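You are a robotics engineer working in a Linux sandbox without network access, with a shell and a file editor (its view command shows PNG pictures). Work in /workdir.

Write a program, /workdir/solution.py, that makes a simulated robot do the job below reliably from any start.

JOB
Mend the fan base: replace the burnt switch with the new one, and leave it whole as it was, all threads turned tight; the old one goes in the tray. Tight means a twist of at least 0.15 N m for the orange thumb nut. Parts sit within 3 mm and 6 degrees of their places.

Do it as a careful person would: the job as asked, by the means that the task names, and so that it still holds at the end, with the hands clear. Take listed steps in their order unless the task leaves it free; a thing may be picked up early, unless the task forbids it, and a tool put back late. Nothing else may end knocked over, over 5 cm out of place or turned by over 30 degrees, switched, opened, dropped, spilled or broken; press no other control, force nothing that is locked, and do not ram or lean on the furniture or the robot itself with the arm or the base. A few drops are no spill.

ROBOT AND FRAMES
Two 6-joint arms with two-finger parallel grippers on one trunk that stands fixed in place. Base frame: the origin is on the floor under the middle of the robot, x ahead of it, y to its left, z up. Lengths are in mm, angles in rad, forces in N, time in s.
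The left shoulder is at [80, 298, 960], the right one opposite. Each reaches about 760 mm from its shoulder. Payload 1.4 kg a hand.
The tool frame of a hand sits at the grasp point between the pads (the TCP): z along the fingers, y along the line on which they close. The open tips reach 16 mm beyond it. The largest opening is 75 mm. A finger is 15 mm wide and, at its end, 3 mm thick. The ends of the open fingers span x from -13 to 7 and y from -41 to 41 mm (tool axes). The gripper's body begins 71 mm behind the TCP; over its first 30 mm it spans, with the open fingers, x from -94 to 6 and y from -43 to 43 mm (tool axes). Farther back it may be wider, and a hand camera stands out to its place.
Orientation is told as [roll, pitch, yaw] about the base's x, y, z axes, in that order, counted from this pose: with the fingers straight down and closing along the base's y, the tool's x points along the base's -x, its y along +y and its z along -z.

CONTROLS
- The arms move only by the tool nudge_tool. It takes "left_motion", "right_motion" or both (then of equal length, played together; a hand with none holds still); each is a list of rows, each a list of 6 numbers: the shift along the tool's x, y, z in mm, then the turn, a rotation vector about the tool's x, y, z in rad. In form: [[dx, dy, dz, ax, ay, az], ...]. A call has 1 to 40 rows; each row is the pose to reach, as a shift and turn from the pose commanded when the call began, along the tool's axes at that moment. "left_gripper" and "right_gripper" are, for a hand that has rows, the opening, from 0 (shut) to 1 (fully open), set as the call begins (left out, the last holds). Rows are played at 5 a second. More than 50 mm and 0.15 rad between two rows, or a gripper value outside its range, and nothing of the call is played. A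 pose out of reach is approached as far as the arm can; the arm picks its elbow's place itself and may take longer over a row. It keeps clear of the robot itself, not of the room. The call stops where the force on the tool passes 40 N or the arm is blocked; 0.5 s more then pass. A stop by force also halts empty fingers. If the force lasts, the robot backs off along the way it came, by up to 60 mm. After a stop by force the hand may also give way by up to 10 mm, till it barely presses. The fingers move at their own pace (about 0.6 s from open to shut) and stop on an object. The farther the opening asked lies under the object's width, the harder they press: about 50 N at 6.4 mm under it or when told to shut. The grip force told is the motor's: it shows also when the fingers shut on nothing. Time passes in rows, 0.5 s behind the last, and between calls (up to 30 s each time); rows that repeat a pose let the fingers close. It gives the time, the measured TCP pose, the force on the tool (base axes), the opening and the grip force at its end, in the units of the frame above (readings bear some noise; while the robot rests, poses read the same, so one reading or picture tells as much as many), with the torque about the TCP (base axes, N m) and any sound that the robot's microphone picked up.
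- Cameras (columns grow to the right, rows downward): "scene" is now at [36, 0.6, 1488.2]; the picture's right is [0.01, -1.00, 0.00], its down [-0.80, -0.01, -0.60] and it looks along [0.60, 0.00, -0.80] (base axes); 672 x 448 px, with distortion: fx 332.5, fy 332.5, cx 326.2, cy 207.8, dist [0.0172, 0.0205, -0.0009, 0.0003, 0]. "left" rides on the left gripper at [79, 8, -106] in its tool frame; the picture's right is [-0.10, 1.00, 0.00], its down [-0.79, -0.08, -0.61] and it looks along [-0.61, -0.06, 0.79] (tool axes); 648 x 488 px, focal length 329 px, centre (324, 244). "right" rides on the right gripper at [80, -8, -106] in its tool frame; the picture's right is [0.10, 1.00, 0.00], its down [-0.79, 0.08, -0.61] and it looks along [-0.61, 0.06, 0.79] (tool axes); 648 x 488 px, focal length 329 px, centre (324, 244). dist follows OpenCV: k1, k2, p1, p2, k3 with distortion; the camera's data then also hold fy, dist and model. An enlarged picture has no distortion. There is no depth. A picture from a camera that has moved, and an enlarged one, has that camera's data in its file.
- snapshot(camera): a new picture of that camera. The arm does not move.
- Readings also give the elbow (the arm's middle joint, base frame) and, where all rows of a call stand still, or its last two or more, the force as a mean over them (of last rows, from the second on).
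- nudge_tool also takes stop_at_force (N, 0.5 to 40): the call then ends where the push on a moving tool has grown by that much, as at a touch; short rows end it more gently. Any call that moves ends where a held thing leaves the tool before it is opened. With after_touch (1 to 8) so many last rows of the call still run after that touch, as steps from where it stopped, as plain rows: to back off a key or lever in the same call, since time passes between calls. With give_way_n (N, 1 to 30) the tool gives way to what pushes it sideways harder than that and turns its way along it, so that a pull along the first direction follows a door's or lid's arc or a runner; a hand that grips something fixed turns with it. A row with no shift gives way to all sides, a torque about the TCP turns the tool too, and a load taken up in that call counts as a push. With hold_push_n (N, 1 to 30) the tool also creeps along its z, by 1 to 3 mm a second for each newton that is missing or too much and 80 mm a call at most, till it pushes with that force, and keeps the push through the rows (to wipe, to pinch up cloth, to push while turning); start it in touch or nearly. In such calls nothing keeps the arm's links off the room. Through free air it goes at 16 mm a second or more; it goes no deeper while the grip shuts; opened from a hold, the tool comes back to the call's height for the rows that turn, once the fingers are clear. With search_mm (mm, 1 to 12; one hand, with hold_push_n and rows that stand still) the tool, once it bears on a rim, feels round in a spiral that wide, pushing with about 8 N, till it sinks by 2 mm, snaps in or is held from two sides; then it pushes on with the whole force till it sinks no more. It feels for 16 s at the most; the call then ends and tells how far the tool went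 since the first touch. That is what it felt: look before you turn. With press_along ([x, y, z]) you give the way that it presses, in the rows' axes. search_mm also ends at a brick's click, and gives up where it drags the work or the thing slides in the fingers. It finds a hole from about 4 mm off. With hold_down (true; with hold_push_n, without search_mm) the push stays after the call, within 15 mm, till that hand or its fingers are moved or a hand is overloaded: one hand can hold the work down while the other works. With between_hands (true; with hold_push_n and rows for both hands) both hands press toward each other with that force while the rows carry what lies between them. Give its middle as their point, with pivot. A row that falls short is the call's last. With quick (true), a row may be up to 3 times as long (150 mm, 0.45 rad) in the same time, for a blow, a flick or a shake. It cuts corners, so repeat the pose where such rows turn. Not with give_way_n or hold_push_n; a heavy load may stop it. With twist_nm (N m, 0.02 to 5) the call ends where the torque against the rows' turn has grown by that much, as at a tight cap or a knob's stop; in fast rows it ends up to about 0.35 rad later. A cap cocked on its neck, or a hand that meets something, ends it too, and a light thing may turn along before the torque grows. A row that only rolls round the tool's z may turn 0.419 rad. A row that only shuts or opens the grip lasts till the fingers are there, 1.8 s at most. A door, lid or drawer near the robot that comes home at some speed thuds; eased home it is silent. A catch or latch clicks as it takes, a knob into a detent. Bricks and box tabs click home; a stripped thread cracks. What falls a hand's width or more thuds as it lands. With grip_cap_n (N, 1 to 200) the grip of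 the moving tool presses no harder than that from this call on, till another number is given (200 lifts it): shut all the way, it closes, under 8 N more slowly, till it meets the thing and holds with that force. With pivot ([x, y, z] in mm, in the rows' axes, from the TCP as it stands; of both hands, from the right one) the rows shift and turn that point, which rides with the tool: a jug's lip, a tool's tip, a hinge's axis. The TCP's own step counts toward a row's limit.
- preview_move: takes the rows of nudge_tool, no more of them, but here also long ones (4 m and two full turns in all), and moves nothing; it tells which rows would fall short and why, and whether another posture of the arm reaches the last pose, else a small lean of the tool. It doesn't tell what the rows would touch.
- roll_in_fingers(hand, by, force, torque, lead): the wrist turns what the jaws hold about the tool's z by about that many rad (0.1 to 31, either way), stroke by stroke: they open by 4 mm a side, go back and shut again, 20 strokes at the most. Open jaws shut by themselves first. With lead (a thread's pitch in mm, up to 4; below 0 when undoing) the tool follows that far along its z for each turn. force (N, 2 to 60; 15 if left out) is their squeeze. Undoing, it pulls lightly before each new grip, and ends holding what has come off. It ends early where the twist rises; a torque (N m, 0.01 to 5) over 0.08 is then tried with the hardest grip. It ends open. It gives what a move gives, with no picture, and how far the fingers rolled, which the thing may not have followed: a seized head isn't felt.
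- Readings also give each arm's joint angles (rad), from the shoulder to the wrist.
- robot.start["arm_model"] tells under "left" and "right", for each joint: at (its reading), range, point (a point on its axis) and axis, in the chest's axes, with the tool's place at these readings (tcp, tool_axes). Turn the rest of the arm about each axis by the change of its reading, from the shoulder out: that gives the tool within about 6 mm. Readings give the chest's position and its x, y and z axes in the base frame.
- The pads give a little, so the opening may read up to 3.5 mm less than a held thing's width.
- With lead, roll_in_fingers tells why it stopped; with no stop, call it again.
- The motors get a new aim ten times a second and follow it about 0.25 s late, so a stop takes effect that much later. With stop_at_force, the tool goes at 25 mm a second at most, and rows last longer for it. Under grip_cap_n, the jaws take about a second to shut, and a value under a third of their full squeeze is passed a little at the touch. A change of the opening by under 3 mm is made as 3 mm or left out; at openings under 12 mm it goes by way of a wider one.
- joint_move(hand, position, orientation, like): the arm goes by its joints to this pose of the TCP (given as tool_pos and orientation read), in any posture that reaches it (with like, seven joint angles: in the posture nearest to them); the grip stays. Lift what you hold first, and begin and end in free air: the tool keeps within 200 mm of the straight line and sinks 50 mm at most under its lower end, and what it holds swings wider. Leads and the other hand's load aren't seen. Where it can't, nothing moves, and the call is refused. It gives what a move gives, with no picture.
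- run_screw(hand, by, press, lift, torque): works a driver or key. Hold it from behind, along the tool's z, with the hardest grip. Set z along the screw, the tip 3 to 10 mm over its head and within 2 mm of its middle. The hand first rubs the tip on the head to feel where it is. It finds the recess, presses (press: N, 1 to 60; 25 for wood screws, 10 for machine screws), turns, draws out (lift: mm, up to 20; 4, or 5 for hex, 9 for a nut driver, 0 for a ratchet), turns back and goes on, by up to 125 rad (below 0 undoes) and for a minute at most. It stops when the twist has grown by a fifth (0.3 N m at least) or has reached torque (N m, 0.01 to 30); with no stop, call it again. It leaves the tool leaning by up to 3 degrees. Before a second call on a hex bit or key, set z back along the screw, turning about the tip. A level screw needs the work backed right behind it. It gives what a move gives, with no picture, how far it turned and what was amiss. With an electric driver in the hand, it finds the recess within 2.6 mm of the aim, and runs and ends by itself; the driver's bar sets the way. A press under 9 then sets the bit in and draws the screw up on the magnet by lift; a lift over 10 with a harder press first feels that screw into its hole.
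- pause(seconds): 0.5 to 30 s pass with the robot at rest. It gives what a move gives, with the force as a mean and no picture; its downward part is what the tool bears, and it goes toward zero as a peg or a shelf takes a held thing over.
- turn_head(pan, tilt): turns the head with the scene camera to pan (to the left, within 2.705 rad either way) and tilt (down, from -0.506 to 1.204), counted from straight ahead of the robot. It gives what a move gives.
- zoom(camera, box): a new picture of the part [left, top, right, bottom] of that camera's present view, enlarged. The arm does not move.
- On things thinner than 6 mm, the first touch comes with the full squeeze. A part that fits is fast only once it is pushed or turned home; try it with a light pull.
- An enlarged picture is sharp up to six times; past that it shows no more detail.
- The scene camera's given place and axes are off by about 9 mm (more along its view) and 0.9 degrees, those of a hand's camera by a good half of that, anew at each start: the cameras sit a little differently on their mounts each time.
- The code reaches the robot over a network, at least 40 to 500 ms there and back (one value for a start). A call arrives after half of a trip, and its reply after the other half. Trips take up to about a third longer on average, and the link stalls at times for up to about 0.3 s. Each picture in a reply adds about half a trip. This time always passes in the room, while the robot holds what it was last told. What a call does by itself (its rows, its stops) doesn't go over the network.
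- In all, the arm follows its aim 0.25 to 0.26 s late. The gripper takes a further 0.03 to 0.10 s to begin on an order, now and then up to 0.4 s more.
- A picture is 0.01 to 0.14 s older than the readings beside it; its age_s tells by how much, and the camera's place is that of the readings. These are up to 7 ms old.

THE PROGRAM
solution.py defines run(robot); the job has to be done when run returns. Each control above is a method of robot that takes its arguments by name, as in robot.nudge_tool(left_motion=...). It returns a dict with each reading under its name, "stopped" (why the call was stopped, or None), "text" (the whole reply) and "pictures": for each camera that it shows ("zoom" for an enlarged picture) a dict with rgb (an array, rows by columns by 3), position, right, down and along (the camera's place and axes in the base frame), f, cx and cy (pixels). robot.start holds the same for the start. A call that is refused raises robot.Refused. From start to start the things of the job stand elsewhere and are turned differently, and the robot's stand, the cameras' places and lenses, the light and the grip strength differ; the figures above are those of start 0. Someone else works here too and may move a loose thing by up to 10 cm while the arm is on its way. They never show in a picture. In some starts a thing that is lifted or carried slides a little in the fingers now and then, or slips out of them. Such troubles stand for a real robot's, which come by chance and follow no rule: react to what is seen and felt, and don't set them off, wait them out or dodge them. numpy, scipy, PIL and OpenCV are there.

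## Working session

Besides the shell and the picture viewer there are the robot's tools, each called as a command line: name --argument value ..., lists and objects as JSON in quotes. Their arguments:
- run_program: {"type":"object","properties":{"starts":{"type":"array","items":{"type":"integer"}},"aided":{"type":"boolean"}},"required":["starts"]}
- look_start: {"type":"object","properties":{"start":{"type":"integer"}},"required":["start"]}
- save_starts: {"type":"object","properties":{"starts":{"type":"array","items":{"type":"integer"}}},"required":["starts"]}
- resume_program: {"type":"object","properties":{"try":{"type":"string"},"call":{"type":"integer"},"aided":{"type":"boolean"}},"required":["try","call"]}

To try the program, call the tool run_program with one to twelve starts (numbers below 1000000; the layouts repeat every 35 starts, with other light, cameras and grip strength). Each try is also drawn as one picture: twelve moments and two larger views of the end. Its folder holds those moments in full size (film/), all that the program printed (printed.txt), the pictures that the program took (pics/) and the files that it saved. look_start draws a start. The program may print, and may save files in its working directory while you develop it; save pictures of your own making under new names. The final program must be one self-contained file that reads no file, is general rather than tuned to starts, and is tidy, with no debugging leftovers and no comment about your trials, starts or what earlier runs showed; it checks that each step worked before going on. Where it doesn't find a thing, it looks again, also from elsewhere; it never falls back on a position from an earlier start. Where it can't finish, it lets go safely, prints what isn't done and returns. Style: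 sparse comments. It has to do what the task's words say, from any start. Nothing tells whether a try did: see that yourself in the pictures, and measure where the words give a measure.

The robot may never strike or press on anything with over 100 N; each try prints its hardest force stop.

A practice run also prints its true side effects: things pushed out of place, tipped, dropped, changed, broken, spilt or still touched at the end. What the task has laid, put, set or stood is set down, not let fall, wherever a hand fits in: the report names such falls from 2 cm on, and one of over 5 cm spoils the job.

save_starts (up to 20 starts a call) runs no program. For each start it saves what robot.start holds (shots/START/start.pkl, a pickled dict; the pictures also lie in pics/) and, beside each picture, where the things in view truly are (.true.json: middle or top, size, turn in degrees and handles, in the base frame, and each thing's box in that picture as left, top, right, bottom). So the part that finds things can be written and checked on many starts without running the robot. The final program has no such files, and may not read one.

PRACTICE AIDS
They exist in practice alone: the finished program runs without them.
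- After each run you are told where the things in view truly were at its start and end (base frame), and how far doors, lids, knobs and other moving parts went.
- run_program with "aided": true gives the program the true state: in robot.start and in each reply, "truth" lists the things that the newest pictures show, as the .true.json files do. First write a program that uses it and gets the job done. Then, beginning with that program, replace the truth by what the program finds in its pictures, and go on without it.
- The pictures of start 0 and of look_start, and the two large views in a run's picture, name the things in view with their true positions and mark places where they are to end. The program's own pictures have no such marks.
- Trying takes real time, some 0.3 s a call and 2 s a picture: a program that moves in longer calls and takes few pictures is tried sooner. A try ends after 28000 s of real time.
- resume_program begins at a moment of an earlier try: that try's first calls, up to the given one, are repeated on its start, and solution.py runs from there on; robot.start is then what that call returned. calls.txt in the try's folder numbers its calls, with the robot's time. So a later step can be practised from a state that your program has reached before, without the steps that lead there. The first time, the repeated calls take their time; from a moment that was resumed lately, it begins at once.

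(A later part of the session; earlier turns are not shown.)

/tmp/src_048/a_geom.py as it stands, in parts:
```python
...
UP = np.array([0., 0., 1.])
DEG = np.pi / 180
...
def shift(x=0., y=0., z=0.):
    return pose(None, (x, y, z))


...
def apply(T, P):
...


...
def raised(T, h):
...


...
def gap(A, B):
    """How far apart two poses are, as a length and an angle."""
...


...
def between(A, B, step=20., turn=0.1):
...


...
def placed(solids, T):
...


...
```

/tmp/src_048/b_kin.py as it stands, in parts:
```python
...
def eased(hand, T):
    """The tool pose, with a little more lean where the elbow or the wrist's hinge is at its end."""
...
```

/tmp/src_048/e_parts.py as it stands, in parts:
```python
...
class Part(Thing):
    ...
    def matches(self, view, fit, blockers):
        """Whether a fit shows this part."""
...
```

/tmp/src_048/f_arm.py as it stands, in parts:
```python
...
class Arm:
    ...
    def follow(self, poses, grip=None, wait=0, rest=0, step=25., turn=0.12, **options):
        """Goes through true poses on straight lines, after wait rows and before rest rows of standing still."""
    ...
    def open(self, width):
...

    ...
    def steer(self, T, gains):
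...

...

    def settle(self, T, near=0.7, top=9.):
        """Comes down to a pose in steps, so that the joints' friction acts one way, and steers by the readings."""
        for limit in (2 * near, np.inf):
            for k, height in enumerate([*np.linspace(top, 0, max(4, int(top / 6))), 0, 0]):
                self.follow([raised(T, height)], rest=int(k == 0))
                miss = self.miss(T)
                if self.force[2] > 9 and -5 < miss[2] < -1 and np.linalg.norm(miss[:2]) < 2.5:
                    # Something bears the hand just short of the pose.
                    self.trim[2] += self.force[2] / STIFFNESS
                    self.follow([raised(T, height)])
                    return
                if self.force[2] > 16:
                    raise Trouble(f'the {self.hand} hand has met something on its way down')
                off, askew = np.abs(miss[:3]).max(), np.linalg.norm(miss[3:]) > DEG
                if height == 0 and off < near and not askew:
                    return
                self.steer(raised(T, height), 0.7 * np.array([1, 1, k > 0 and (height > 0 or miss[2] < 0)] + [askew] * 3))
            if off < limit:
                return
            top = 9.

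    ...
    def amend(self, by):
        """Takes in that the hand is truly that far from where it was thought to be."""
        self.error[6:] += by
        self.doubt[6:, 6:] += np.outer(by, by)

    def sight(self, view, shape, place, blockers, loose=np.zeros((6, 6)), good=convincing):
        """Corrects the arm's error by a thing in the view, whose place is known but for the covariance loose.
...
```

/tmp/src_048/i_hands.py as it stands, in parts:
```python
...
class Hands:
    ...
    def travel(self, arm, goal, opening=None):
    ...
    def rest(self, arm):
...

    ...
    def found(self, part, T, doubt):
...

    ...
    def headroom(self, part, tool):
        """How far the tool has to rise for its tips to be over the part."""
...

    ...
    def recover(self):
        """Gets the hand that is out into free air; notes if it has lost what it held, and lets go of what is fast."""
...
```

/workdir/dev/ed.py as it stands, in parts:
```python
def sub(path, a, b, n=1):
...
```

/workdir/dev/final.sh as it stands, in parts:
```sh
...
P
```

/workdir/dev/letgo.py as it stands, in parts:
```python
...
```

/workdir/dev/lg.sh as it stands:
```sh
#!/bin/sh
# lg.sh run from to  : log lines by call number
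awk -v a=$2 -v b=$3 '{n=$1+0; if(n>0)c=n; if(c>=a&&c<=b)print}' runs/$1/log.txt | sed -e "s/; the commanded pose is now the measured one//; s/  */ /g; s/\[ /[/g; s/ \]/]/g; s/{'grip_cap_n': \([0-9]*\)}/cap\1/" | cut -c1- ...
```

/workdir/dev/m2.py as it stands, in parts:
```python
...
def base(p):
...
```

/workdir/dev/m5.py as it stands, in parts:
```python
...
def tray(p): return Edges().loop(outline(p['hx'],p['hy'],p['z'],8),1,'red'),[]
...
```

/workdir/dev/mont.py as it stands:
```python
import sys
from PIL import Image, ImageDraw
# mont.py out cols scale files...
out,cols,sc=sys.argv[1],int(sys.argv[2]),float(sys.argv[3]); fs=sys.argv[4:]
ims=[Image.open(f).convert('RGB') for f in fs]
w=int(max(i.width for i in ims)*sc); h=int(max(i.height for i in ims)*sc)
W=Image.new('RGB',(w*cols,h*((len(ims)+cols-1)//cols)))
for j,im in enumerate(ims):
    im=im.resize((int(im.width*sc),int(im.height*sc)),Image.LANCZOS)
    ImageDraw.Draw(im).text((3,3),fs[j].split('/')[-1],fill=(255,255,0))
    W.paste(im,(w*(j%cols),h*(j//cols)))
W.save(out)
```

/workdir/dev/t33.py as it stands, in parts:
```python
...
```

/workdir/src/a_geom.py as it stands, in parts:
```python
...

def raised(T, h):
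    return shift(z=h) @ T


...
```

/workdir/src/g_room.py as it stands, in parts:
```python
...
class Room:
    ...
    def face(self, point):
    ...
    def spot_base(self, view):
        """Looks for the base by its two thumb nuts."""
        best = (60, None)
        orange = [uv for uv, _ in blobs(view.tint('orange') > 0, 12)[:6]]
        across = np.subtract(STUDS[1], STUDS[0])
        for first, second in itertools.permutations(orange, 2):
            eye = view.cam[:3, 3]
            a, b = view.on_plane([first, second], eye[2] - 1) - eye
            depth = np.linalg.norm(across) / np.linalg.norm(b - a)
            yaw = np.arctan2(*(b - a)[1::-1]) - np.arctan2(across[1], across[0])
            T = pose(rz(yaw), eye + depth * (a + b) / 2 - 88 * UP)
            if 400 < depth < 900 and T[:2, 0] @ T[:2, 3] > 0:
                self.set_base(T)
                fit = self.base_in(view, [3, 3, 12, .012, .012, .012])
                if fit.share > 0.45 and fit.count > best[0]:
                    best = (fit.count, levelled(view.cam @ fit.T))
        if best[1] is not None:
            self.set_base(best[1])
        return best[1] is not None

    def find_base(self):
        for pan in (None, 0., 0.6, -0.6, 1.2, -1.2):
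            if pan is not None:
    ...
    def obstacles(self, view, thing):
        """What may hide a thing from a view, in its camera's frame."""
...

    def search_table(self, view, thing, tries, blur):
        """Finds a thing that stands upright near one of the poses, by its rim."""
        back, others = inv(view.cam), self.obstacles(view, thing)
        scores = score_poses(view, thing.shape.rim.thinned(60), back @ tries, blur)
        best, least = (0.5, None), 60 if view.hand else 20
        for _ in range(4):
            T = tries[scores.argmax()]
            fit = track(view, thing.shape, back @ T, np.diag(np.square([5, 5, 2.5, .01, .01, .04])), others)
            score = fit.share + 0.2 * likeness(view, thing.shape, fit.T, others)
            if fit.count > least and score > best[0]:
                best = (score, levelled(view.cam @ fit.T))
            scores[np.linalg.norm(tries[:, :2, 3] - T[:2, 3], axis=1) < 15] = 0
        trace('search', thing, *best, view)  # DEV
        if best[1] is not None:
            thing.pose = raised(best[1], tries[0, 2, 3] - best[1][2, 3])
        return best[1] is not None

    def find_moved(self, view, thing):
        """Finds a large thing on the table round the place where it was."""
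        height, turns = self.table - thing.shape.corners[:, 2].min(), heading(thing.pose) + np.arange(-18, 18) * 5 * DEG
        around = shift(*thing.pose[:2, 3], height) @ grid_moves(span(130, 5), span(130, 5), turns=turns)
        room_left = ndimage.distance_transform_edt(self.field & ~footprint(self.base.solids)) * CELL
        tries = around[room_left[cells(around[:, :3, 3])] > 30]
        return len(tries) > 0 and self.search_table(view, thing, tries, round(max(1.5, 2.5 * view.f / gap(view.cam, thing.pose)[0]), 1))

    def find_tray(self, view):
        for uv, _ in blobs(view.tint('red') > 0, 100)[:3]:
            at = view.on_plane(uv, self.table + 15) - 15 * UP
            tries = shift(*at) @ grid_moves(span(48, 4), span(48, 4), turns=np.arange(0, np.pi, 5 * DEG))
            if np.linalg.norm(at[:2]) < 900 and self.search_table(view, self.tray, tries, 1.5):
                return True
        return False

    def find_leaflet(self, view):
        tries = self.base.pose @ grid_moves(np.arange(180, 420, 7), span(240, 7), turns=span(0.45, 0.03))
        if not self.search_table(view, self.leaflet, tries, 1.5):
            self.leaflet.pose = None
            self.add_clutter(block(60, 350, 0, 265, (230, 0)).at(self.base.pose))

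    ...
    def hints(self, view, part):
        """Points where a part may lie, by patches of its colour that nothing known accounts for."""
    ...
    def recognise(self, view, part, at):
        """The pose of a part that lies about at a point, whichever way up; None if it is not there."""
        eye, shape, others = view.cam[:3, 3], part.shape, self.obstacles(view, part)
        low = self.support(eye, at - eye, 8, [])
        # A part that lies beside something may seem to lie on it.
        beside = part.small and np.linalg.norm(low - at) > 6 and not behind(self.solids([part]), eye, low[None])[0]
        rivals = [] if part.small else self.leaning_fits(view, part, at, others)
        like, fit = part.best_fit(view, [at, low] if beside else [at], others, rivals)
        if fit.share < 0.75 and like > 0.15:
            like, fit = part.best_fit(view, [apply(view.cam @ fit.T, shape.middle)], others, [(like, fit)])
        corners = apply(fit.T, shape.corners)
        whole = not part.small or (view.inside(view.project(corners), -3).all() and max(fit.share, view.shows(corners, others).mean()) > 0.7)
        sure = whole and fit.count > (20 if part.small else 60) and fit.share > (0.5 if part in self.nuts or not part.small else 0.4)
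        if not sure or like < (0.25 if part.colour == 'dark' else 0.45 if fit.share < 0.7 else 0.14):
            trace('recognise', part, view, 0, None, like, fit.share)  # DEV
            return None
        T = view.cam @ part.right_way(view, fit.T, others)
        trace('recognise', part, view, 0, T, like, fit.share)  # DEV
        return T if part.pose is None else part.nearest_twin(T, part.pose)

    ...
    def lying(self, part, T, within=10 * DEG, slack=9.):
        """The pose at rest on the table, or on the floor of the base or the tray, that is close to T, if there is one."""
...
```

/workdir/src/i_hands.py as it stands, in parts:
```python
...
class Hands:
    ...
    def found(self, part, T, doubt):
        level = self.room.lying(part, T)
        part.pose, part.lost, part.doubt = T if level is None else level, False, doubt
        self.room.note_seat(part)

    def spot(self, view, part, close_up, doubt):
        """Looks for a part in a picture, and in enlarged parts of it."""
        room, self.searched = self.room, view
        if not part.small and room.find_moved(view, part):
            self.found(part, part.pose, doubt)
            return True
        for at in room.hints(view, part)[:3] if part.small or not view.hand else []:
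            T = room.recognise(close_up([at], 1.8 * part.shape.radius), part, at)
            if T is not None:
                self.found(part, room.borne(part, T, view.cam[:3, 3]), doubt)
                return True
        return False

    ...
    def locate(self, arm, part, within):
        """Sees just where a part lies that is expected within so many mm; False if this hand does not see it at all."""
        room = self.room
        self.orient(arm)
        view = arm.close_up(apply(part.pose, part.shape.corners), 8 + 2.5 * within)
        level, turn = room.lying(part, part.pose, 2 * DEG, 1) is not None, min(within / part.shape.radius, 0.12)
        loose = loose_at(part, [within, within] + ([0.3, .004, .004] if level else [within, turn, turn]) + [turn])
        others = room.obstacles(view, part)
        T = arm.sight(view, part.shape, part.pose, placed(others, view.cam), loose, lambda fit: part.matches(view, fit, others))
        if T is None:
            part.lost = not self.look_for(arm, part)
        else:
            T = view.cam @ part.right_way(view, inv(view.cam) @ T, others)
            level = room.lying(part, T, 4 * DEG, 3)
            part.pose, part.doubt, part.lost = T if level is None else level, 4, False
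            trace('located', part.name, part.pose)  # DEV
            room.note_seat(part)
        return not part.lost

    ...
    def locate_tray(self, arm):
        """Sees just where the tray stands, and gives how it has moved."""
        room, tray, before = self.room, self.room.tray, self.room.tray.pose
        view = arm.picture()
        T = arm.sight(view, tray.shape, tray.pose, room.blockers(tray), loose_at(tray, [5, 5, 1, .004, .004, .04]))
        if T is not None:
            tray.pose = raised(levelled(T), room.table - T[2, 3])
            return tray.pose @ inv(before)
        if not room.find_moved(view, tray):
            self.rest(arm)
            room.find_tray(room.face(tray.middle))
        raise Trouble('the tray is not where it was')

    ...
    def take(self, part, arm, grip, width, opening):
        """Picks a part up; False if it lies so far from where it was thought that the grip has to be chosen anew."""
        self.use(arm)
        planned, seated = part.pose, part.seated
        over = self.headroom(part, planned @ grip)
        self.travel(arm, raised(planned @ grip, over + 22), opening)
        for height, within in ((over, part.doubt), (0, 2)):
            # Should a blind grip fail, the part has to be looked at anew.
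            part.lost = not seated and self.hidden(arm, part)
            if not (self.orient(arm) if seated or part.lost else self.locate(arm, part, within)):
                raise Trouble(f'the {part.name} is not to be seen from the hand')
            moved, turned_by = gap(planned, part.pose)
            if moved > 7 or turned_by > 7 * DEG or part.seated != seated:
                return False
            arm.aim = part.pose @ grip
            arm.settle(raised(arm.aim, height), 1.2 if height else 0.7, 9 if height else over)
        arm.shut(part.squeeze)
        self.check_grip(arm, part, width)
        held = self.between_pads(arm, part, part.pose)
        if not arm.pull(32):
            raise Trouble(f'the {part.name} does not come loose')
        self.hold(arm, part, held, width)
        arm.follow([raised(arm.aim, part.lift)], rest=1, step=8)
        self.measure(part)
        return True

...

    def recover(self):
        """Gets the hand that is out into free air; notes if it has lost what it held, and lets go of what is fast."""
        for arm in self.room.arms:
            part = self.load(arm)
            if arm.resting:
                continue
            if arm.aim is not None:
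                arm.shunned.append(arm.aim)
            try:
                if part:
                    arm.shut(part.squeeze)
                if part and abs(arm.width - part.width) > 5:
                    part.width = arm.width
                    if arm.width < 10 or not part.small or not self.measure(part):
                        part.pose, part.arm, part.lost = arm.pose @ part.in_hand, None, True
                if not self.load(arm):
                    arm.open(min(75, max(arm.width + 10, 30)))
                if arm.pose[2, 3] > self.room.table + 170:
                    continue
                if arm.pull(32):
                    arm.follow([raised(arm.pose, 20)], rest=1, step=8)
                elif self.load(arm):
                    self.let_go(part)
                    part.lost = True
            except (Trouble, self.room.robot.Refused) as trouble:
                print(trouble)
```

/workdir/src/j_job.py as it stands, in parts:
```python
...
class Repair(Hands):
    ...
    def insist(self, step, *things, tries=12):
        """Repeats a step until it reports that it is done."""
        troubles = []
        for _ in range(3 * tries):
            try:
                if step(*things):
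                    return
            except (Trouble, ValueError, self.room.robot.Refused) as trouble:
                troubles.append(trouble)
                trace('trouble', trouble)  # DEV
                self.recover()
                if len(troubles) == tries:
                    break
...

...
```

```bash
cd /workdir && for f in runs/0[34]*_start*/log.txt; do grep -H -B8 -A3 "search cover\|search battery" $f | grep -E "search (cover|batt)|recognise (cover|batt)|TROUBLE" | sed -e 's/runs.//; s/.log.txt//; s/  */ /g' | cut -c1-140; done | head -50
```

```text
038_start42: 521 search cover 0.71 [ 48.9 295.7 5.9] tilt 0.0 yaw 29.4
038_start42- 553 TROUBLE the left arm: stopped in row 7 (left hand): the held thing left the tool; the commanded pose is now the measured on
038_start42: 560 search cover 0.84 [ 44.9 274.3 4.8] tilt 0.0 yaw 27.1
038_start52: 394 search battery 0.52 [-84.3 457.3 2.7] tilt 0.0 yaw -164.9
038_start52: 401 search battery 0.5 
038_start52- 401 TROUBLE the battery is not to be seen from the hand
038_start52: 407 search battery 0.5 
038_start52: 410 search battery 0.67 [-85.4 450.3 6.1] tilt 0.0 yaw -164.9
038_start52: 414 search battery 0.5 
038_start52- 414 TROUBLE the battery is not to be seen from the hand
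038_start52: 420 search battery 0.53 [-84.9 462.4 1.6] tilt 0.0 yaw -164.5
038_start56: 487 search battery 0.58 [-146. -384.3 3.4] tilt 0.0 yaw 104.7
041_start81: 241 search battery 0.5 
041_start81: 244 search battery 0.5 
041_start81- 245 recognise battery 0.55 0.83 [-0.3 5.1 70. ] tilt 8.6 yaw -179.1 TRUE [-2.8 5.7 76. ] t9 err [-0.5 1.6 18.3]
041_start96- 180 TROUBLE the right arm: stopped in row 7 (right hand): the held thing left the tool; the commanded pose is now the measured 
041_start96: 186 search cover 0.5 
041_start96: 189 search cover 0.5 
041_start96- 190 recognise cover 0.55 0.85 
041_start96- 191 recognise cover 0.63 0.37 
041_start96- 192 recognise cover 0.65 0.34 
041_start96: 194 search cover 0.5 
041_start96: 199 search cover 0.5 
041_start96: 202 search cover 0.5 
041_start96: 204 search cover 0.5 
041_start96: 207 search cover 0.5 
041_start96: 210 search cover 0.5 
041_start96- 210 TROUBLE the cover is not to be found
041_start96: 212 search cover 0.5 
041_start96: 215 search cover 0.5 
041_start96- 216 recognise cover 0.63 0.73 [-3.9 -2.3 89.6] tilt 0.3 yaw 179.8 TRUE [ 0.7 -0.7 98. ] t0 err [-4.6 -1.6 10.1]
041_start96- 561 TROUBLE the right arm: stopped in row 15 (right hand): the held thing left the tool; the commanded pose is now the measured
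041_start96: 568 search battery 0.5 
041_start96: 571 search battery 0.7 [ 86.2 172.9 2.6] tilt 0.0 yaw 2.2
045_start140:1035 search cover 0.5 
045_start140-1035 TROUBLE the cover is not to be seen from the hand
045_start140:1040 search cover 0.5 
045_start140:1043 search cover 0.5 
045_start140-1044 recognise cover 0.64 0.9 [ 4.7 5.5 89.9] tilt 4.3 yaw 1.1 TRUE [ 3. 6. 112.] t5 err [ 2.7 0.4 -3.6]
048_start160- 707 TROUBLE the left arm: stopped in row 7 (left hand): the held thing left the tool; the commanded pose is now the measured o
048_start160: 714 search cover 0.95 [-24.6 305.9 5.1] tilt 0.0 yaw 104.2
048_start160: 925 search cover 1.05 [-47.7 354.1 1.4] tilt 0.0 yaw 150.3
```

```bash
cd /workdir && for w in cover battery; do grep -h "sight $w" runs/04[4-8]_start*/log.txt | awk '{printf "%.1f\n",int($4*10)/10}' | sort -n | uniq -c | awk -v w=$w 'BEGIN{printf "%s ",w}{printf "%s:%s ",$2,$1}'; echo; done; sh dev/lg.sh 050_start10 307 329 150 | awk 'NR<8||NR>20'; sh dev/lg.sh 050_start0 391 460 150 | grep -E "LETGO|TROUBLE|recognise|search|PLAN|LOCATED|sight batt|PLACE|measure|TIGHT"
```

```text
cover 0.2:2 0.3:4 0.4:2 0.5:1 0.6:37 0.7:105 0.8:72 
battery 0.3:6 0.4:74 0.5:74 0.6:37 0.7:3 
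 307 REGISTER 0.8135922330097087 419 [-0.6 -1.4 1.6]
 307 search cover 0.9 [103.1 294.8 4.8] tilt 0.0 yaw -8.9
CHECKPOINT 4 call 307
===== 4 take out the battery
 307 PLAN battery from [0. 0. 63.] tilt 0.0 yaw 0.0 left width 30.6 52.6 roll 0 lean 10 cost 1.69 
 308 650 l n33 g53 [0.5 -0.4 156.] lag [0.5 1.3 -1.1] [0.4 0. 0.7] F [-1.7 1.1 -0.6] M [-0.03 0. 0.02] w 52.0 {'stops so far': '1, the hardest at 50 N
 309 sight fan base 0.5 115 change [-1. 5. 1.3] [0.58 0.26 -0.18]
 323 662 l n1 [2.8 -2.7 123.8] lag [-0.2 2.3 1.5] [0.6 -0.2 0.2] F [-3.1 1.3 0.9] M [0.02 0. 0.02] w 52.0 {'stops so far': '1, the hardest at 50 N'}
 324 663 l n1 [-2.2 -0.3 108.9] lag [-3.4 4.2 -3.2] [1.2 1.1 0.1] F [3.8 -2.3 0.1] M [0.06 0.03 0.02] w 52.0 {'stops so far': '1, the hardest at 50 N'
 325 664 l n1 [1.4 -2.9 107.3] lag [-1.2 2.4 1.] [0.8 0.2 0.1] F [-1.9 0.6 -0.4] M [0.02 0.02 0.] w 52.0 {'stops so far': '1, the hardest at 50 N'}
 326 665 l n1 [-1.6 -0.5 96.] lag [-3.3 4.1 -0.7] [1.1 0.8 0.1] F [3.7 -0.9 3.7] M [0.05 -0.04 0.02] w 52.0 {'stops so far': '1, the hardest at 50 N'}
 327 666 l n1 [-2.1 -0.9 94.2] lag [-4.7 4.4 4.7] [1.1 0.8 0.] F [1.8 -0.6 8.8] M [0.01 -0.13 0.04] w 51.8 {'stops so far': '1, the hardest at 50 N'}
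 328 666 l n1 [-1.8 0.2 91.4] lag [-5.8 6. 13.3] [1.3 0.8 0.4] F [-4.1 0.7 18.1] M [0.1 -0.32 -0.01] w 51.5 {'stops so far': '1, the hardest at 50 N'}
 328 TROUBLE the left hand has met something on its way down
 329 667 l n2 g62 [-4.6 1.1 91.5] lag [-8.6 6.9 13.2] [1.6 1.4 0.7] F [-5.8 2. 18.] M [0.08 -0.43 0.05] w 61.0 {'stops so far': '1, the hardest at 50 
 391 recognise battery 0.65 0.59 [-59.4 -2.6 76.] tilt 31.9 yaw 151.7 TRUE [-57. -6. 77.] t34 err [10.2 6.7 19.9]
 391 PLAN battery from [-59.4 -2.6 76.] tilt 31.9 yaw -28.3 left width 30.6 52.6 roll -15 lean -6 cost 5.39 stops
 391 TROUBLE row 35 steps farther than a row can; nothing moved
 392 PLAN battery from [-59.4 -2.6 76.] tilt 31.9 yaw -28.3 left width 30.6 52.6 roll 15 lean 16 cost 5.75 stops
 395 sight battery 0.59 203 change [-3.3 -4.6 4.] [4.57 -1.38 2.89]
 395 LOCATED battery [-58.8 -6.2 72.5] tilt 34.6 yaw -32.3
 396 TROUBLE row 2 steps farther than a row can; nothing moved
 401 PLAN battery from [-58.8 -6.2 72.5] tilt 34.6 yaw -32.3 left width 30.6 52.6 roll -13 lean -2 cost 6.05 stops
 405 sight battery 0.64 205 change [-0.4 0.3 -0.4] [-0.03 -0.5 -0.35]
 405 LOCATED battery [-59.2 -6.5 73.1] tilt 35.0 yaw -31.9
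 406 TROUBLE row 2 steps farther than a row can; nothing moved
 407 PLAN battery from [-59.2 -6.5 73.1] tilt 35.0 yaw -31.9 left width 30.6 52.6 roll 14 lean 20 cost 7.15 stops
 410 sight battery 0.56 187 change [0.1 -0.3 1.5] [-0.21 0.53 0.19]
 410 LOCATED battery [-58.4 -5.7 71.5] tilt 34.5 yaw -32.1
 424 sight battery 0.55 138 change [2.5 -0.8 -1.1] [-0.22 -0.41 0.22]
 424 LOCATED battery [-61.2 -4.7 72.7] tilt 34.7 yaw -32.2
 450 measure battery 0.17 39 change [0.7 -0.1 2.7] [-0.5 -0.1 0.1] TRUE [-60. -6. 106.] t33 err [5.5 7.5 17.2]
 450 PLACE battery [-128.6 -381.4 3.] tilt 0.0 yaw -150.6 True
 453 measure battery 0.55 84 change [-9.4 -0. 2.3] [0.8 8. -1.] TRUE [-122. -373. 23.] t9 err [-1. -8.3 33.3]
 453 TROUBLE the battery has slid in the fingers
```

```bash
cd /workdir && sed -n '1,/def steer/p' src/f_arm.py | sed -n '8,200p'; ls runs/050_start10/ov | tail -12; sh dev/lg.sh 050_start10 307 406 150 | grep "sight"; sh dev/lg.sh 050_start0 386 397 190 | grep -v "search\|recog"
```

```text
def convincing(fit):
    return fit.count > 24 and fit.share > (0.4 if fit.count > 40 else 0.75)


class Arm:
    """Moves an arm by true poses. Its readings are off by joint angles and a shift, which pictures keep track of."""

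    def __init__(self, robot, hand):
        self.robot, self.hand = robot, hand
        self.mount = TOLD_MOUNT[hand]
        self.error = np.zeros(9)
        self.doubt = np.diag(np.square([.02, .02, .02, .04, .04, .04, 8, 8, 11]))
        self.fixed_at = None
        self.trim = np.zeros(6)
        self.heard = ''
        self.resting = False
        self.frame, self.aim, self.shunned = None, None, []
        self.take(robot.start)
        self.cmd = self.reading

    def take(self, reply):
        h = self.hand
        self.reply = reply
        self.reading = pose(Rotation.from_euler('xyz', reply[h + '_orientation']).as_matrix() @ FINGERS_DOWN, reply[h + '_tool_pos'])
        self.width = reply[h + '_width']
        self.force = np.array(reply.get(h + '_mean force', reply[h + '_wrist_force']), float)
        self.torque = np.array(reply[h + '_ft_torque'], float)
        self.heard += reply.get('heard') or ''

    def true_of(self, reading):
        return shift(*self.error[6:]) @ forward(self.hand, solve_arm(self.hand, reading) + self.error[:6])

    def joints_for(self, T, least_bend=0.):
        return solve_arm(self.hand, shift(*-self.error[6:]) @ T, least_bend) - self.error[:6]

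    def pose_at(self, q):
        return shift(*self.error[6:]) @ forward(self.hand, q + self.error[:6])

    def reading_for(self, T):
        return forward(self.hand, self.joints_for(T))

    @property
    def pose(self):
        return self.true_of(self.reading)

    def spare(self, T):
        """The least travel that any joint has left at a pose; negative out of reach."""
        q = self.joints_for(T)
        return np.minimum(q - Q_LOW, Q_HIGH - q).min(-1)

    def rows(self, commands):
        return {self.hand + '_motion': [untwist(inv(self.cmd) @ P).tolist() for P in commands]}

    def resync(self):
        """After a stop, the commanded pose is not quite the one that is read: makes it so."""
        h, reply, self.cmd = self.hand, self.reply, self.reading
        with contextlib.suppress(self.robot.Refused):
            self.take(self.robot.joint_move(hand=h, position=reply[h + '_tool_pos'], orientation=reply[h + '_orientation'],
                                            like=reply[h + '_joint angles']))

    def send(self, commands, grip=None, **options):
        """Plays the commands; gives True if a twist stop that was asked for ended them."""
        if grip is not None:
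            options[self.hand + '_gripper'] = float(np.clip(grip / 75, 0, 1))
        self.resting = False
        for i in range(0, len(commands), 40):
            part = [eased(self.hand, P) for P in commands[i:i + 40]]
            reply = self.robot.nudge_tool(**self.rows(part), **options)
            self.take(reply)
            short = any(float(mm) > 2 for mm in re.findall(r'short by ([\d.]+) mm', reply['text']))
            self.cmd = part[-1]
            trace('send', self, len(part), grip, options)  # DEV
            if reply['stopped'] or short:
                self.resync()
                if 'twist_nm' in options and any(word in (reply['stopped'] or '') for word in ('twist', 'torque')):
                    return True
                self.trim = np.zeros(6)
                raise Trouble(f"the {self.hand} arm: {reply['stopped'] or 'out of reach'}")
        return False

    def follow(self, poses, grip=None, wait=0, rest=0, step=25., turn=0.12, **options):
        """Goes through true poses on straight lines, after wait rows and before rest rows of standing still."""
        commands, last = [self.cmd] * wait, self.cmd
        for T in poses:
            R = self.reading_for(T)
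            commands += between(last, pose(rot(self.trim[3:]) @ R[:3, :3], R[:3, 3] + self.trim[:3]), step, turn)
            last = commands[-1]
        return self.send(commands + [last] * rest, grip, **options)

    def shut(self, force):
        self.send([self.cmd] * 2, 0, grip_cap_n=force)

    def open(self, width):
        self.send([self.cmd] * 2, width)

    def miss(self, T):
        now = self.pose
        return np.r_[T[:3, 3] - now[:3, 3], rotvec(T[:3, :3] @ now[:3, :3].T)]

    def steer(self, T, gains):
0298_sight.jpg
0304_sight.jpg
0307_search.jpg
0309_sight.jpg
0320_sight.jpg
0339_sight.jpg
0345_sight.jpg
0352_sight.jpg
0371_sight.jpg
0376_sight.jpg
0393_sight.jpg
0400_sight.jpg
 309 sight fan base 0.5 115 change [-1. 5. 1.3] [0.58 0.26 -0.18]
 320 sight fan base 0.55 112 change [2.2 0.4 1.] [0.04 -0.48 -0.14]
 339 sight fan base 0.39 94 change [1.4 -1. 1.9] [-0.1 -0.48 -0.22]
 345 sight fan base 0.49 112 change [-1.2 -0.9 0.3] [0.09 0.01 -0.29]
 352 sight fan base 0.58 112 change [0.9 -0.7 -0.1] [0.02 -0.28 -0.13]
 371 sight fan base 0.5 122 change [0.3 0.7 5.5] [-0.31 -0.44 0.06]
 376 sight fan base 0.46 108 change [1.4 0.4 1.4] [-0.12 -0.34 0.19]
 393 sight fan base 0.41 97 change [0.8 0.6 -3.9] [0.33 -0.01 0.02]
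 400 sight fan base 0.43 97 change [1. -0.8 -0.7] [0.14 -0.41 -0.11]
 386 743 l n3 [-64.8 -35.8 186.9] lag [-0.3 0.6 -5.3] [0.1 0.1 -0.2] F [0.5 0.4 -1.4] M [-0.01 0. -0.04] w 30.0 
 387 sight fan base 0.68 198 change [1. 0.7 -0.6] [0.05 -0. 0.06]
 388 752 l n31 [-272.7 353.9 290.2] lag [2.2 0.3 -1.] [0.1 -0.3 -0.5] F [-1.3 -1.3 -1.] M [0. 0. -0.03] w 30.0 
 390 REGISTER 0.7311643835616438 427 [-0.6 3.1 2.5]
 391 PLAN battery from [-59.4 -2.6 76.] tilt 31.9 yaw -28.3 left width 30.6 52.6 roll -15 lean -6 cost 5.39 stops
 391 TROUBLE row 35 steps farther than a row can; nothing moved
 392 761 l n2 g40 [-272.8 354.1 290.3] lag [2.1 0.5 -0.9] [0.1 -0.3 -0.5] F [-0.3 -0.5 -0.4] M [0.02 -0.01 -0.02] w 40.0 
 392 PLAN battery from [-59.4 -2.6 76.] tilt 31.9 yaw -28.3 left width 30.6 52.6 roll 15 lean 16 cost 5.75 stops
 393 769 l n34 g53 [-54.5 5.9 175.7] lag [0.2 0.1 -5.1] [-0.4 0.5 -0.4] F [2.5 -1.5 0.1] M [0. -0.02 -0.01] w 52.9 
 394 sight fan base 0.87 292 change [-0.2 -1.9 -0.2] [-0.42 -0.11 0.07]
 395 sight battery 0.59 203 change [-3.3 -4.6 4.] [4.57 -1.38 2.89]
 395 likeness 0.63
 395 LOCATED battery [-58.8 -6.2 72.5] tilt 34.6 yaw -32.3
 396 771 l n3 [-49.1 2.4 165.1] lag [-0.8 1.5 -0.9] [0.1 -0.3 0.5] F [0. 0.4 -0.2] M [0.02 -0.01 0.03] w 52.9 
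 396 TROUBLE row 2 steps farther than a row can; nothing moved
 397 772 l n2 g63 [-49.3 1.4 165.] lag [-1.1 0.5 -1.] [0. -0.2 0.3] F [0.2 0.1 0.5] M [-0.01 0.03 0.03] w 63.0 
```

```bash
cd /workdir && sed -n '/^def eased/,/^$/p;/^def between/,/^$/p' src/*.py; O=runs/050_start10/ov; python dev/mont.py /tmp/m.png 2 1 $O/0307_search.jpg $O/0309_sight.jpg $O/0320_sight.jpg $O/0352_sight.jpg
```

```text
def between(A, B, step=20., turn=0.1):
    d, a = gap(A, B)
    n = int(max(1, np.ceil(d / step), np.ceil(a / turn)))
    return [blend(A, B, i / n) for i in range(1, n + 1)]

def eased(hand, T):
    """The tool pose, with a little more lean where the elbow or the wrist's hinge is at its end."""
    for angle in np.arange(0, 8, 0.25) * DEG:
        q = solve_arm(hand, leaned(hand, T, angle))
        if q[2] > Q_LOW[2] and q[3] < Q_HIGH[3]:
            return leaned(hand, T, angle)
    return T
```

View /tmp/m.png

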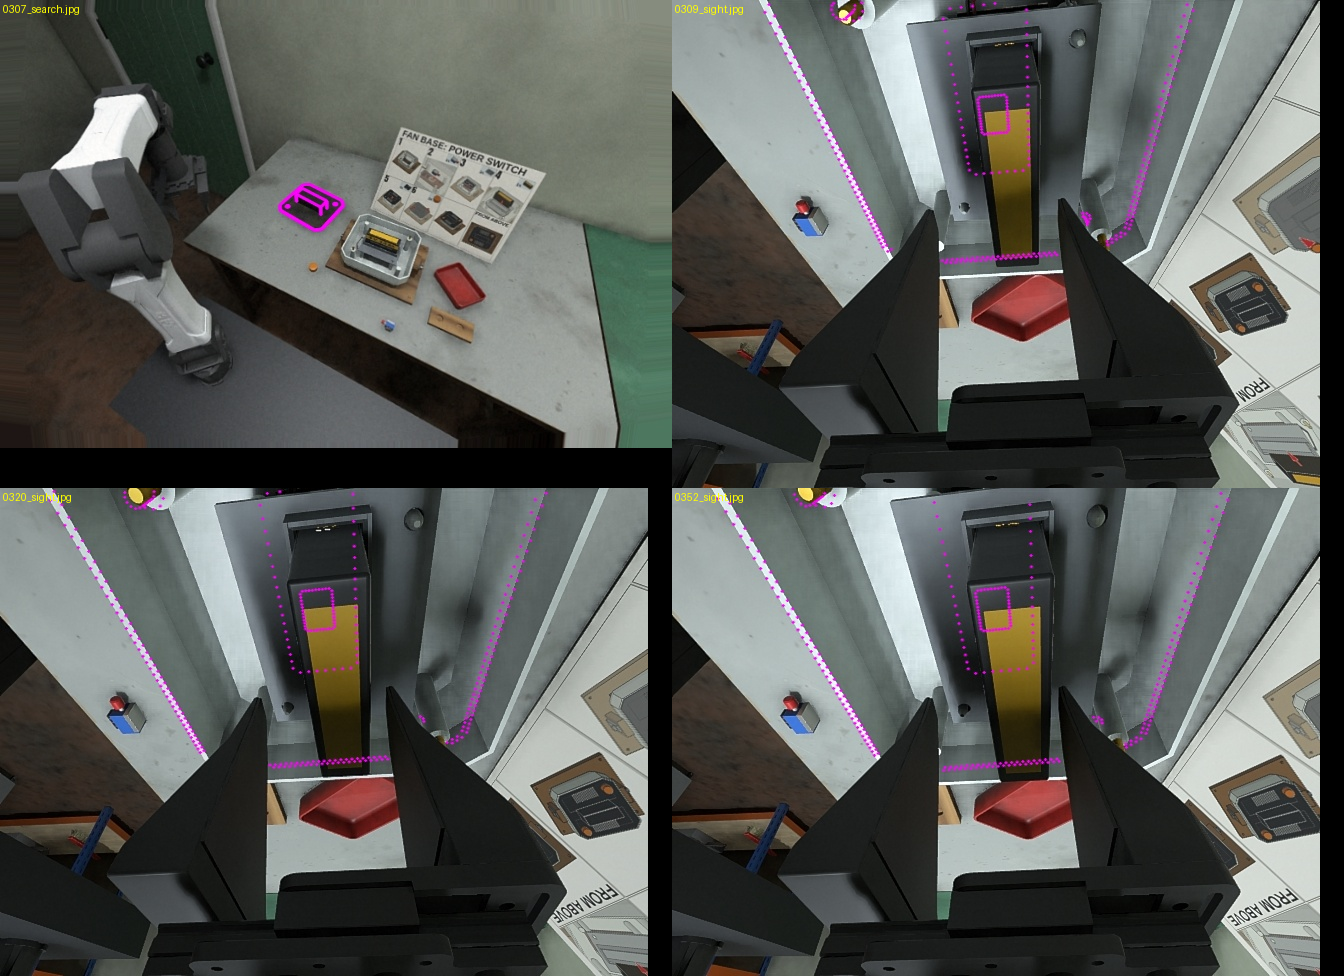

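```bash
cd /workdir && grep -H -A3 -E "sight cover 0\.[0-5]" runs/04[4-8]_start*/log.txt | grep -E "sight cover|LOCATED|SEAT|search|TROUBLE" | sed -e 's/runs.//; s/.log.txt//; s/  */ /g' | cut -c1-140; echo; grep -h "measure cover" runs/04[4-8]_start*/log.txt | awk '{printf "%.1f\n",int($4*10)/10}' | sort -n | uniq -c | tr '\n' ' '
```

```text
045_start140: 680 sight cover 0.36 63 change [ 2.5 -1.3 0.1] [ 0.72 0.5 -0.33]
045_start140: 772 sight cover 0.41 73 change [ 2.5 -2.8 2.4] [-0.22 0.12 0.13]
045_start140: 838 sight cover 0.36 65 change [-2.7 -3.5 -4.9] [-0.61 0.07 -0.22]
045_start140- 838 LOCATED cover [ 1.5 3. 83.2] tilt 0.6 yaw 0.1
045_start140- 838 SEAT cover False 0.0
045_start140: 933 sight cover 0.27 48 change [ 1.4 -0.5 -2.3] [0.08 0.45 0.24]
045_start140:1028 sight cover 0.36 62 change [ 5.2 1.2 -0.7] [-1.14 0.23 -0.58]
045_start140-1028 LOCATED cover [-3.1 0.4 80.6] tilt 1.1 yaw 0.6
045_start140-1028 SEAT cover False 0.0
045_start140:1031 sight cover 0.45 80 change [ 4.1 2.1 -8.5] [ 1.06 -0.13 0.81]
045_start140-1031 LOCATED cover [-6.9 -1.9 87.4] tilt 0.2 yaw -0.1
045_start140:1034 sight cover 0.33 71 change [-5.9 8.8 -5.3] [-0.96 -1.75 -0.79]
045_start140-1035 search cover 0.5 
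045_start140:1108 sight cover 0.53 91 change [ 1.4 0.6 -2.4] [0.03 0.6 0.06]
045_start140-1108 LOCATED cover [-0.8 -0.5 82.1] tilt 0.5 yaw -0.0
045_start140-1108 SEAT cover True 0.0
048_start160: 924 sight cover 0.25 42 change [-2. 4.6 8.2] [-0.47 -1.43 -2.32]
048_start160- 925 search cover 1.05 [-47.7 354.1 1.4] tilt 0.0 yaw 150.3

      1 0.3       6 0.4      17 0.5      47 0.6     247 0.7      24 0.8       1 0.9 
```

```bash
cd /workdir && python - <<'P'
exec(open('/workdir/dev/ed.py').read())
sub('a_geom','''def raised(T, h):
    return shift(z=h) @ T''','''def raised(T, h, way=UP):
    return shift(*h * way) @ T''')
sub('f_arm','''        self.error = np.zeros(9)
        self.doubt = np.diag(np.square([.02, .02, .02, .04, .04, .04, 8, 8, 11]))
        self.fixed_at = None
''','''        self.error = np.zeros(9)
        self.doubt, self.fixed_at = FIRST_DOUBT, None
''')
sub('f_arm','''        self.doubt[6:, 6:] += np.outer(by, by)
''','''        self.doubt = self.doubt + np.pad(np.outer(by, by), (6, 0))
''')
sub('f_arm','''        for i in range(0, len(commands), 40):
            part = [eased(self.hand, P) for P in commands[i:i + 40]]
''','''        aims = [eased(self.hand, P) for P in commands]
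        commands = [P for A, B in zip([self.cmd] + aims, aims) for P in between(A, B, 48, 0.149)]
        for i in range(0, len(commands), 40):
            part = commands[i:i + 40]
''')
sub('f_arm','def settle(self, T, near=0.7, top=9.):','def settle(self, T, near=0.7, top=9., way=UP):')
sub('f_arm','''                self.follow([raised(T, height)], rest=int(k == 0))
''','''                over = raised(T, height, way)
                self.follow([over], rest=int(k == 0))
''')
sub('f_arm','''                    self.follow([raised(T, height)])
''','''                    self.follow([over])
''')
sub('f_arm','self.steer(raised(T, height), 0.7','self.steer(over, 0.7')
sub('g_room','''        """Finds a thing that stands upright near one of the poses, by its rim."""''','''        """Where a thing stands upright near one of the poses, going by its rim; None if it does not."""''')
sub('g_room','''        if best[1] is not None:
            thing.pose = raised(best[1], tries[0, 2, 3] - best[1][2, 3])
        return best[1] is not None

    def find_moved(self, view, thing):
        """Finds a large thing on the table round the place where it was."""''','''        return None if best[1] is None else raised(best[1], tries[0, 2, 3] - best[1][2, 3])

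    def moved_to(self, view, thing):
        """The same for a large thing round the place where it was."""''')
sub('g_room','''        return len(tries) > 0 and self.search_table(view, thing, tries, round(max(1.5, 2.5 * view.f / gap(view.cam, thing.pose)[0]), 1))
''','''        blur = round(max(1.5, 2.5 * view.f / gap(view.cam, thing.pose)[0]), 1)
        return self.search_table(view, thing, tries, blur) if len(tries) else None
''')
sub('g_room','''            if np.linalg.norm(at[:2]) < 900 and self.search_table(view, self.tray, tries, 1.5):
                return True
''','''            T = self.search_table(view, self.tray, tries, 1.5) if np.linalg.norm(at[:2]) < 900 else None
            if T is not None:
                self.tray.pose = T
                return True
''')
sub('g_room','''        if not self.search_table(view, self.leaflet, tries, 1.5):
            self.leaflet.pose = None
''','''        self.leaflet.pose = self.search_table(view, self.leaflet, tries, 1.5)
        if self.leaflet.pose is None:
''')
sub('g_room','fit.share > (0.5 if part in self.nuts or not part.small else 0.4)','fit.share > (0.5 if part in self.nuts or part is self.cover else 0.4)')
sub('i_hands','''        level = self.room.lying(part, T)
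''','''        level = self.room.lying(part, T, (10 if part.small else 3) * DEG)
''')
sub('i_hands','''        if not part.small and room.find_moved(view, part):
            self.found(part, part.pose, doubt)
            return True
        for at in room.hints(view, part)[:3] if part.small or not view.hand else []:
''','''        hints = room.hints(view, part)[:3] if part.small or not view.hand else []
        moved = None if part.small else room.moved_to(view, part)
        for at in hints if moved is None else [apply(moved, part.shape.middle)] + hints:
''')
sub('i_hands','''        others = room.obstacles(view, part)
        T = arm.sight(view, part.shape, part.pose, placed(others, view.cam), loose, lambda fit: part.matches(view, fit, others))
''','''        others, least = room.obstacles(view, part), 0.48 if part is room.cover else 0
        T = arm.sight(view, part.shape, part.pose, placed(others, view.cam), loose,
                      lambda fit: fit.share > least and part.matches(view, fit, others))
''')
sub('i_hands','''        if not room.find_moved(view, tray):
            self.rest(arm)
            room.find_tray(room.face(tray.middle))
''','''        moved = room.moved_to(view, tray)
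        if moved is None:
            self.rest(arm)
            room.find_tray(room.face(tray.middle))
        else:
            tray.pose = moved
''')
sub('i_hands','''        over = self.headroom(part, planned @ grip)
        self.travel(arm, raised(planned @ grip, over + 22), opening)
''','''        over, way = self.headroom(part, planned @ grip), UP if part.small else planned[:3, 2]
        self.travel(arm, raised(planned @ grip, over + 22, way), opening)
''')
sub('i_hands','arm.settle(raised(arm.aim, height), 1.2 if height else 0.7, 9 if height else over)','arm.settle(raised(arm.aim, height, way), 1.2 if height else 0.7, 9 if height else over, way)')
sub('i_hands','''    def recover(self):
        """Gets the hand that is out into free air; notes if it has lost what it held, and lets go of what is fast."""''','''    def recover(self, afresh):
        """Gets the hand that is out into free air; notes if it has lost what it held, and lets go of what is fast.

        afresh: an empty hand has to see anew how it stands to the base."""''')
sub('i_hands','''                    arm.open(min(75, max(arm.width + 10, 30)))
''','''                    arm.open(min(75, max(arm.width + 10, 30)))
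                    if afresh:
                        arm.doubt, arm.fixed_at = FIRST_DOUBT, None
''')
sub('j_job','self.recover()','self.recover(afresh=len(troubles) % 2 == 0)')
P
head -8 src/f_arm.py; grep -n "find_moved\|search_table" src/*.py dev/mock.py dev/devlog.py | cut -c1-140; grep -n "raised(" src/*.py | grep -v "raised([a-zA-Z_.@\[\]:0-9 -]*, [-a-zA-Z0-9_.+ *]*)" | cut -c1-170
```

```text
# ---------------------------------------------------------------- one arm

STIFFNESS = 2.4
MOST_TRIM = np.array([12, 12, 12, .06, .06, .06])


src/g_room.py:228:    def search_table(self, view, thing, tries, blur):
src/g_room.py:250:        return self.search_table(view, thing, tries, blur) if len(tries) else None
src/g_room.py:256:            T = self.search_table(view, self.tray, tries, 1.5) if np.linalg.norm(at[:2]) < 900 else None
src/g_room.py:264:        self.leaflet.pose = self.search_table(view, self.leaflet, tries, 1.5)
src/a_geom.py:108:def raised(T, h, way=UP):
src/f_arm.py:124:                over = raised(T, height, way)
src/f_arm.py:146:            self.follow([raised(T, -down)])
src/f_arm.py:151:        return raised(T, -down)
src/f_arm.py:164:            self.send([raised(command, up)])
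src/g_room.py:241:        return None if best[1] is None else raised(best[1], tries[0, 2, 3] - best[1][2, 3])
src/h_plan.py:26:    high = raised(tools, lift)
src/h_plan.py:223:                tool = raised(pressing[few[eases.argmin()]], 2)
src/h_plan.py:233:        return costs if fine else np.minimum(costs, self.price(arm, raised(tools, 4), opening, fine, suits) + 1.5)
src/i_hands.py:148:            tray.pose = raised(levelled(T), room.table - T[2, 3])
src/i_hands.py:235:        self.travel(arm, raised(planned @ grip, over + 22, way), opening)
src/i_hands.py:245:            arm.settle(raised(arm.aim, height, way), 1.2 if height else 0.7, 9 if height else over, way)
src/i_hands.py:252:        arm.follow([raised(arm.aim, part.lift)], rest=1, step=8)
src/i_hands.py:259:        self.travel(arm, raised(tool, 30), 0)
src/i_hands.py:261:        arm.aim = raised(tool, 6)
src/i_hands.py:268:        arm.follow([raised(arm.pose, 55)], rest=1, step=8)
src/i_hands.py:277:        arm.follow([raised(arm.pose, self.headroom(part, arm.pose) + 12)], rest=1, step=8)
src/i_hands.py:281:        self.travel(arm, raised(target, 45 if in_tray else 25) @ inv(part.in_hand))
src/i_hands.py:287:        if not np.isfinite(ease(arm, room.terrain(), raised(arm.aim, 6)[None], part.opening(part.width), 20)[0]):
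src/i_hands.py:289:        arm.settle(raised(arm.aim, 8), 2)
src/i_hands.py:290:        arm.sink(raised(arm.aim, 8), 30, 4)
src/i_hands.py:330:                    arm.follow([raised(arm.pose, 20)], rest=1, step=8)
src/j_job.py:76:            arm.aim = raised(home, height) @ inv(part.in_hand)
src/j_job.py:79:            arm.aim = raised(home, height) @ inv(part.in_hand)
src/j_job.py:103:        self.travel(arm, raised(home, part.lift) @ inv(part.in_hand))
src/j_job.py:108:            arm.follow([raised(arm.pose, part.mouths[0] - part.mouths[-1] + 9)], rest=1, step=4)
src/j_job.py:109:        arm.follow([raised(home, part.lift) @ inv(part.in_hand)], rest=1, step=5)
src/j_job.py:136:        return raised(tools, PITCH * np.clip(nut.turns, 0, THREAD) + more)
src/j_job.py:141:        self.travel(arm, raised(stroke[-1], 24), nut.opening(nut.widths[0]))
src/j_job.py:143:        arm.follow(raised(stroke[::-1], 24), rest=1, turn=0.15)
src/j_job.py:176:        arm.follow([raised(stroke[-1], nut.lift)], rest=1, step=8)
src/j_job.py:203:        pressed = arm.sink(raised(arm.pose, 2), 14, nut.push)
src/j_job.py:210:        if self.check_seat(arm, nut, raised(nut.home, THREAD * PITCH)):
src/j_job.py:245:                arm.follow([raised(arm.pose, 22)], rest=1, step=8)
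```

```bash
cd /workdir && python - <<'P'
exec(open('/workdir/dev/ed.py').read())
sub('f_arm','''MOST_TRIM = np.array([12, 12, 12, .06, .06, .06])
''','''MOST_TRIM = np.array([12, 12, 12, .06, .06, .06])
FIRST_DOUBT = np.diag(np.square([.02, .02, .02, .04, .04, .04, 8, 8, 11]))
''')
P
grep -n "doubt" src/f_arm.py | cut -c1-130; python dev/mock.py 0 5 2>&1 | cut -c1-400; python dev/t33.py 2>&1 | head -9; LAST=4 TRIES=6 sh dev/mk.sh && echo "SEED=0; WHAT={'cover':(60,175)}" >> solution.py && cat dev/letgo.py >> solution.py && python -c "import ast;ast.parse(open('/workdir/solution.py').read())"
```

```text
21:        self.doubt, self.fixed_at = FIRST_DOUBT, None
213:        self.doubt = self.doubt + np.pad(np.outer(by, by), (6, 0))
219:        doubt = self.doubt.copy()
222:            doubt += np.diag(np.square([.003] * 6 + [0.7] * 3)) * (0.2 + min(d / 100 + a, 3.))
226:        own, back = J @ doubt @ J.T, inv(tool @ self.mount)
234:            self.error += doubt @ J.T @ np.linalg.solve(own, untwist(inv(place) @ seen))
236:        self.doubt = np.linalg.inv(np.linalg.inv(doubt) + J.T @ np.linalg.solve(noise, J))
0 [530. 150.] nea:l25/176 ~36 >-150,86 far:l30/64 >-150,-106 cove:l-0(1.8) >-86,278 batt:l-0(2.6) >-166,-10 burn:l35(2.3) >13,-249 new:r-5(9.3) >-94,-363* new:l50(5.7) >-147,-159* new:l5(0.3) >0,-4 batt:l-0(0.2) >0,0 cove:l-0(0.2) near:l-10(0.2) >-56,68 far:l25(0.9) >56,-68 21s
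5 [ 410. -127.] nea:r5/160 ~34 >-153,-2 far:r-10/104 ~33 >129,-172 cove:r-0(2.7) >254,-342 batt:r10(2.9) >-176,111 burn:r5(0.2) >27,-240 new:rV-9(20.2) ~103 >110,-360* new:r-30(6.0) >147,-274* new:r5(0.1) >0,-4 batt:r10(0.1) >0,0 cove:r-0(0.0) near:r0(0.0) >-56,68 far:r15(0.1) >56,-68 22s
0.5203094777562862 269
[array([393.  , 293.84, 812.06]), array([ 585.32, -430.  ,  810.1 ]), array([ 695.85, -430.  ,  800.08])]
t 2.9730470180511475
0.82 0.62 226 [409.72 315.33 820.98] [-20.3 156.5  64.7] tilt 28.5 yaw -0.0
0.83 0.65 239 [413.25 319.41 813.58] [-16.6 160.5  57.4] tilt 28.8 yaw 0.1
0.82 0.64 234 [410.21 315.64 820.06] [-19.7 156.8  63.8] tilt 28.5 yaw 179.9
0.78 0.29 106 [410.38 313.32 821.15] [-18.4 156.1  64.2] tilt 23.3 yaw 86.1
level 0.72 0.3 107 [-14.2 151.9  40.8] tilt 10.2 yaw 93.2
[[  1.     0.    -0.01 413.42]
```

```bash
cd /workdir && cp solution.py /tmp/letgo_build.py && sh dev/final.sh
```

```text
unused: ['run'] | trace 0 | lines 2542 | longest 146
stored only: set()
```

run_program --starts '[212,213]'

```text
start 212: the program ran to its end; ended at 1768 s after 872 calls; force stops 0; side effects: none; picture: runs/051_start212/film.png
truly, at the start (base frame, mm): black base cover middle [480.0, 150.0, 838.0], turned -90.0 degrees; new switch middle [346.0, -177.0, 748.0], turned -168.0 degrees; orange thumb nut middle [424.0, 218.0, 828.0], turned -90.0 degrees; orange thumb nut middle [536.0, 82.0, 828.0], turned -90.0 degrees; scrap top [506.0, -118.0, 744.0], turned -169.0 degrees; tray middle [506.0, -118.0, 754.0], turned -169.0 degrees; switch block middle [370.0, -90.0, 745.0], turned -90.0 degrees
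truly, at the end (base frame, mm): black base cover middle [481.0, 149.0, 838.0], turned -90.0 degrees; orange thumb nut middle [424.0, 218.0, 828.0], turned -101.0 degrees; orange thumb nut middle [536.0, 82.0, 828.0], turned -71.0 degrees; burnt switch middle [507.0, -119.0, 755.0], turned -50.0 degrees; scrap top [506.0, -118.0, 744.0], turned -169.0 degrees; bulb housing middle [460.0, -698.0, 781.0], turned -65.0 degrees; bulb housing middle [460.0, -780.0, 781.0], turned -105.0 degrees; housing board middle [460.0, -780.0, 751.0], turned -90.0 degrees
The switch is replaced and the base is whole again.

start 213: the program ran to its end; ended at 3280 s after 2546 calls; force stops 0; side effects: none; picture: runs/051_start213/film.png
truly, at the start (base frame, mm): black base cover middle [480.0, 200.0, 838.0], turned -90.0 degrees; new switch middle [398.0, 57.0, 752.0], turned 0.0 degrees; orange thumb nut middle [424.0, 268.0, 828.0], turned -90.0 degrees; orange thumb nut middle [536.0, 132.0, 828.0], turned -90.0 degrees; scrap top [510.0, -36.0, 744.0], turned 153.0 degrees; switch block middle [370.0, -40.0, 745.0], turned -90.0 degrees; tray middle [510.0, -36.0, 754.0], turned 153.0 degrees
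truly, at the end (base frame, mm): 
Stopped: the fingers missed the new switch. Not done: fit the new switch; put the battery back; put the cover back; screw on the near thumb nut; screw on the far thumb nut.
```

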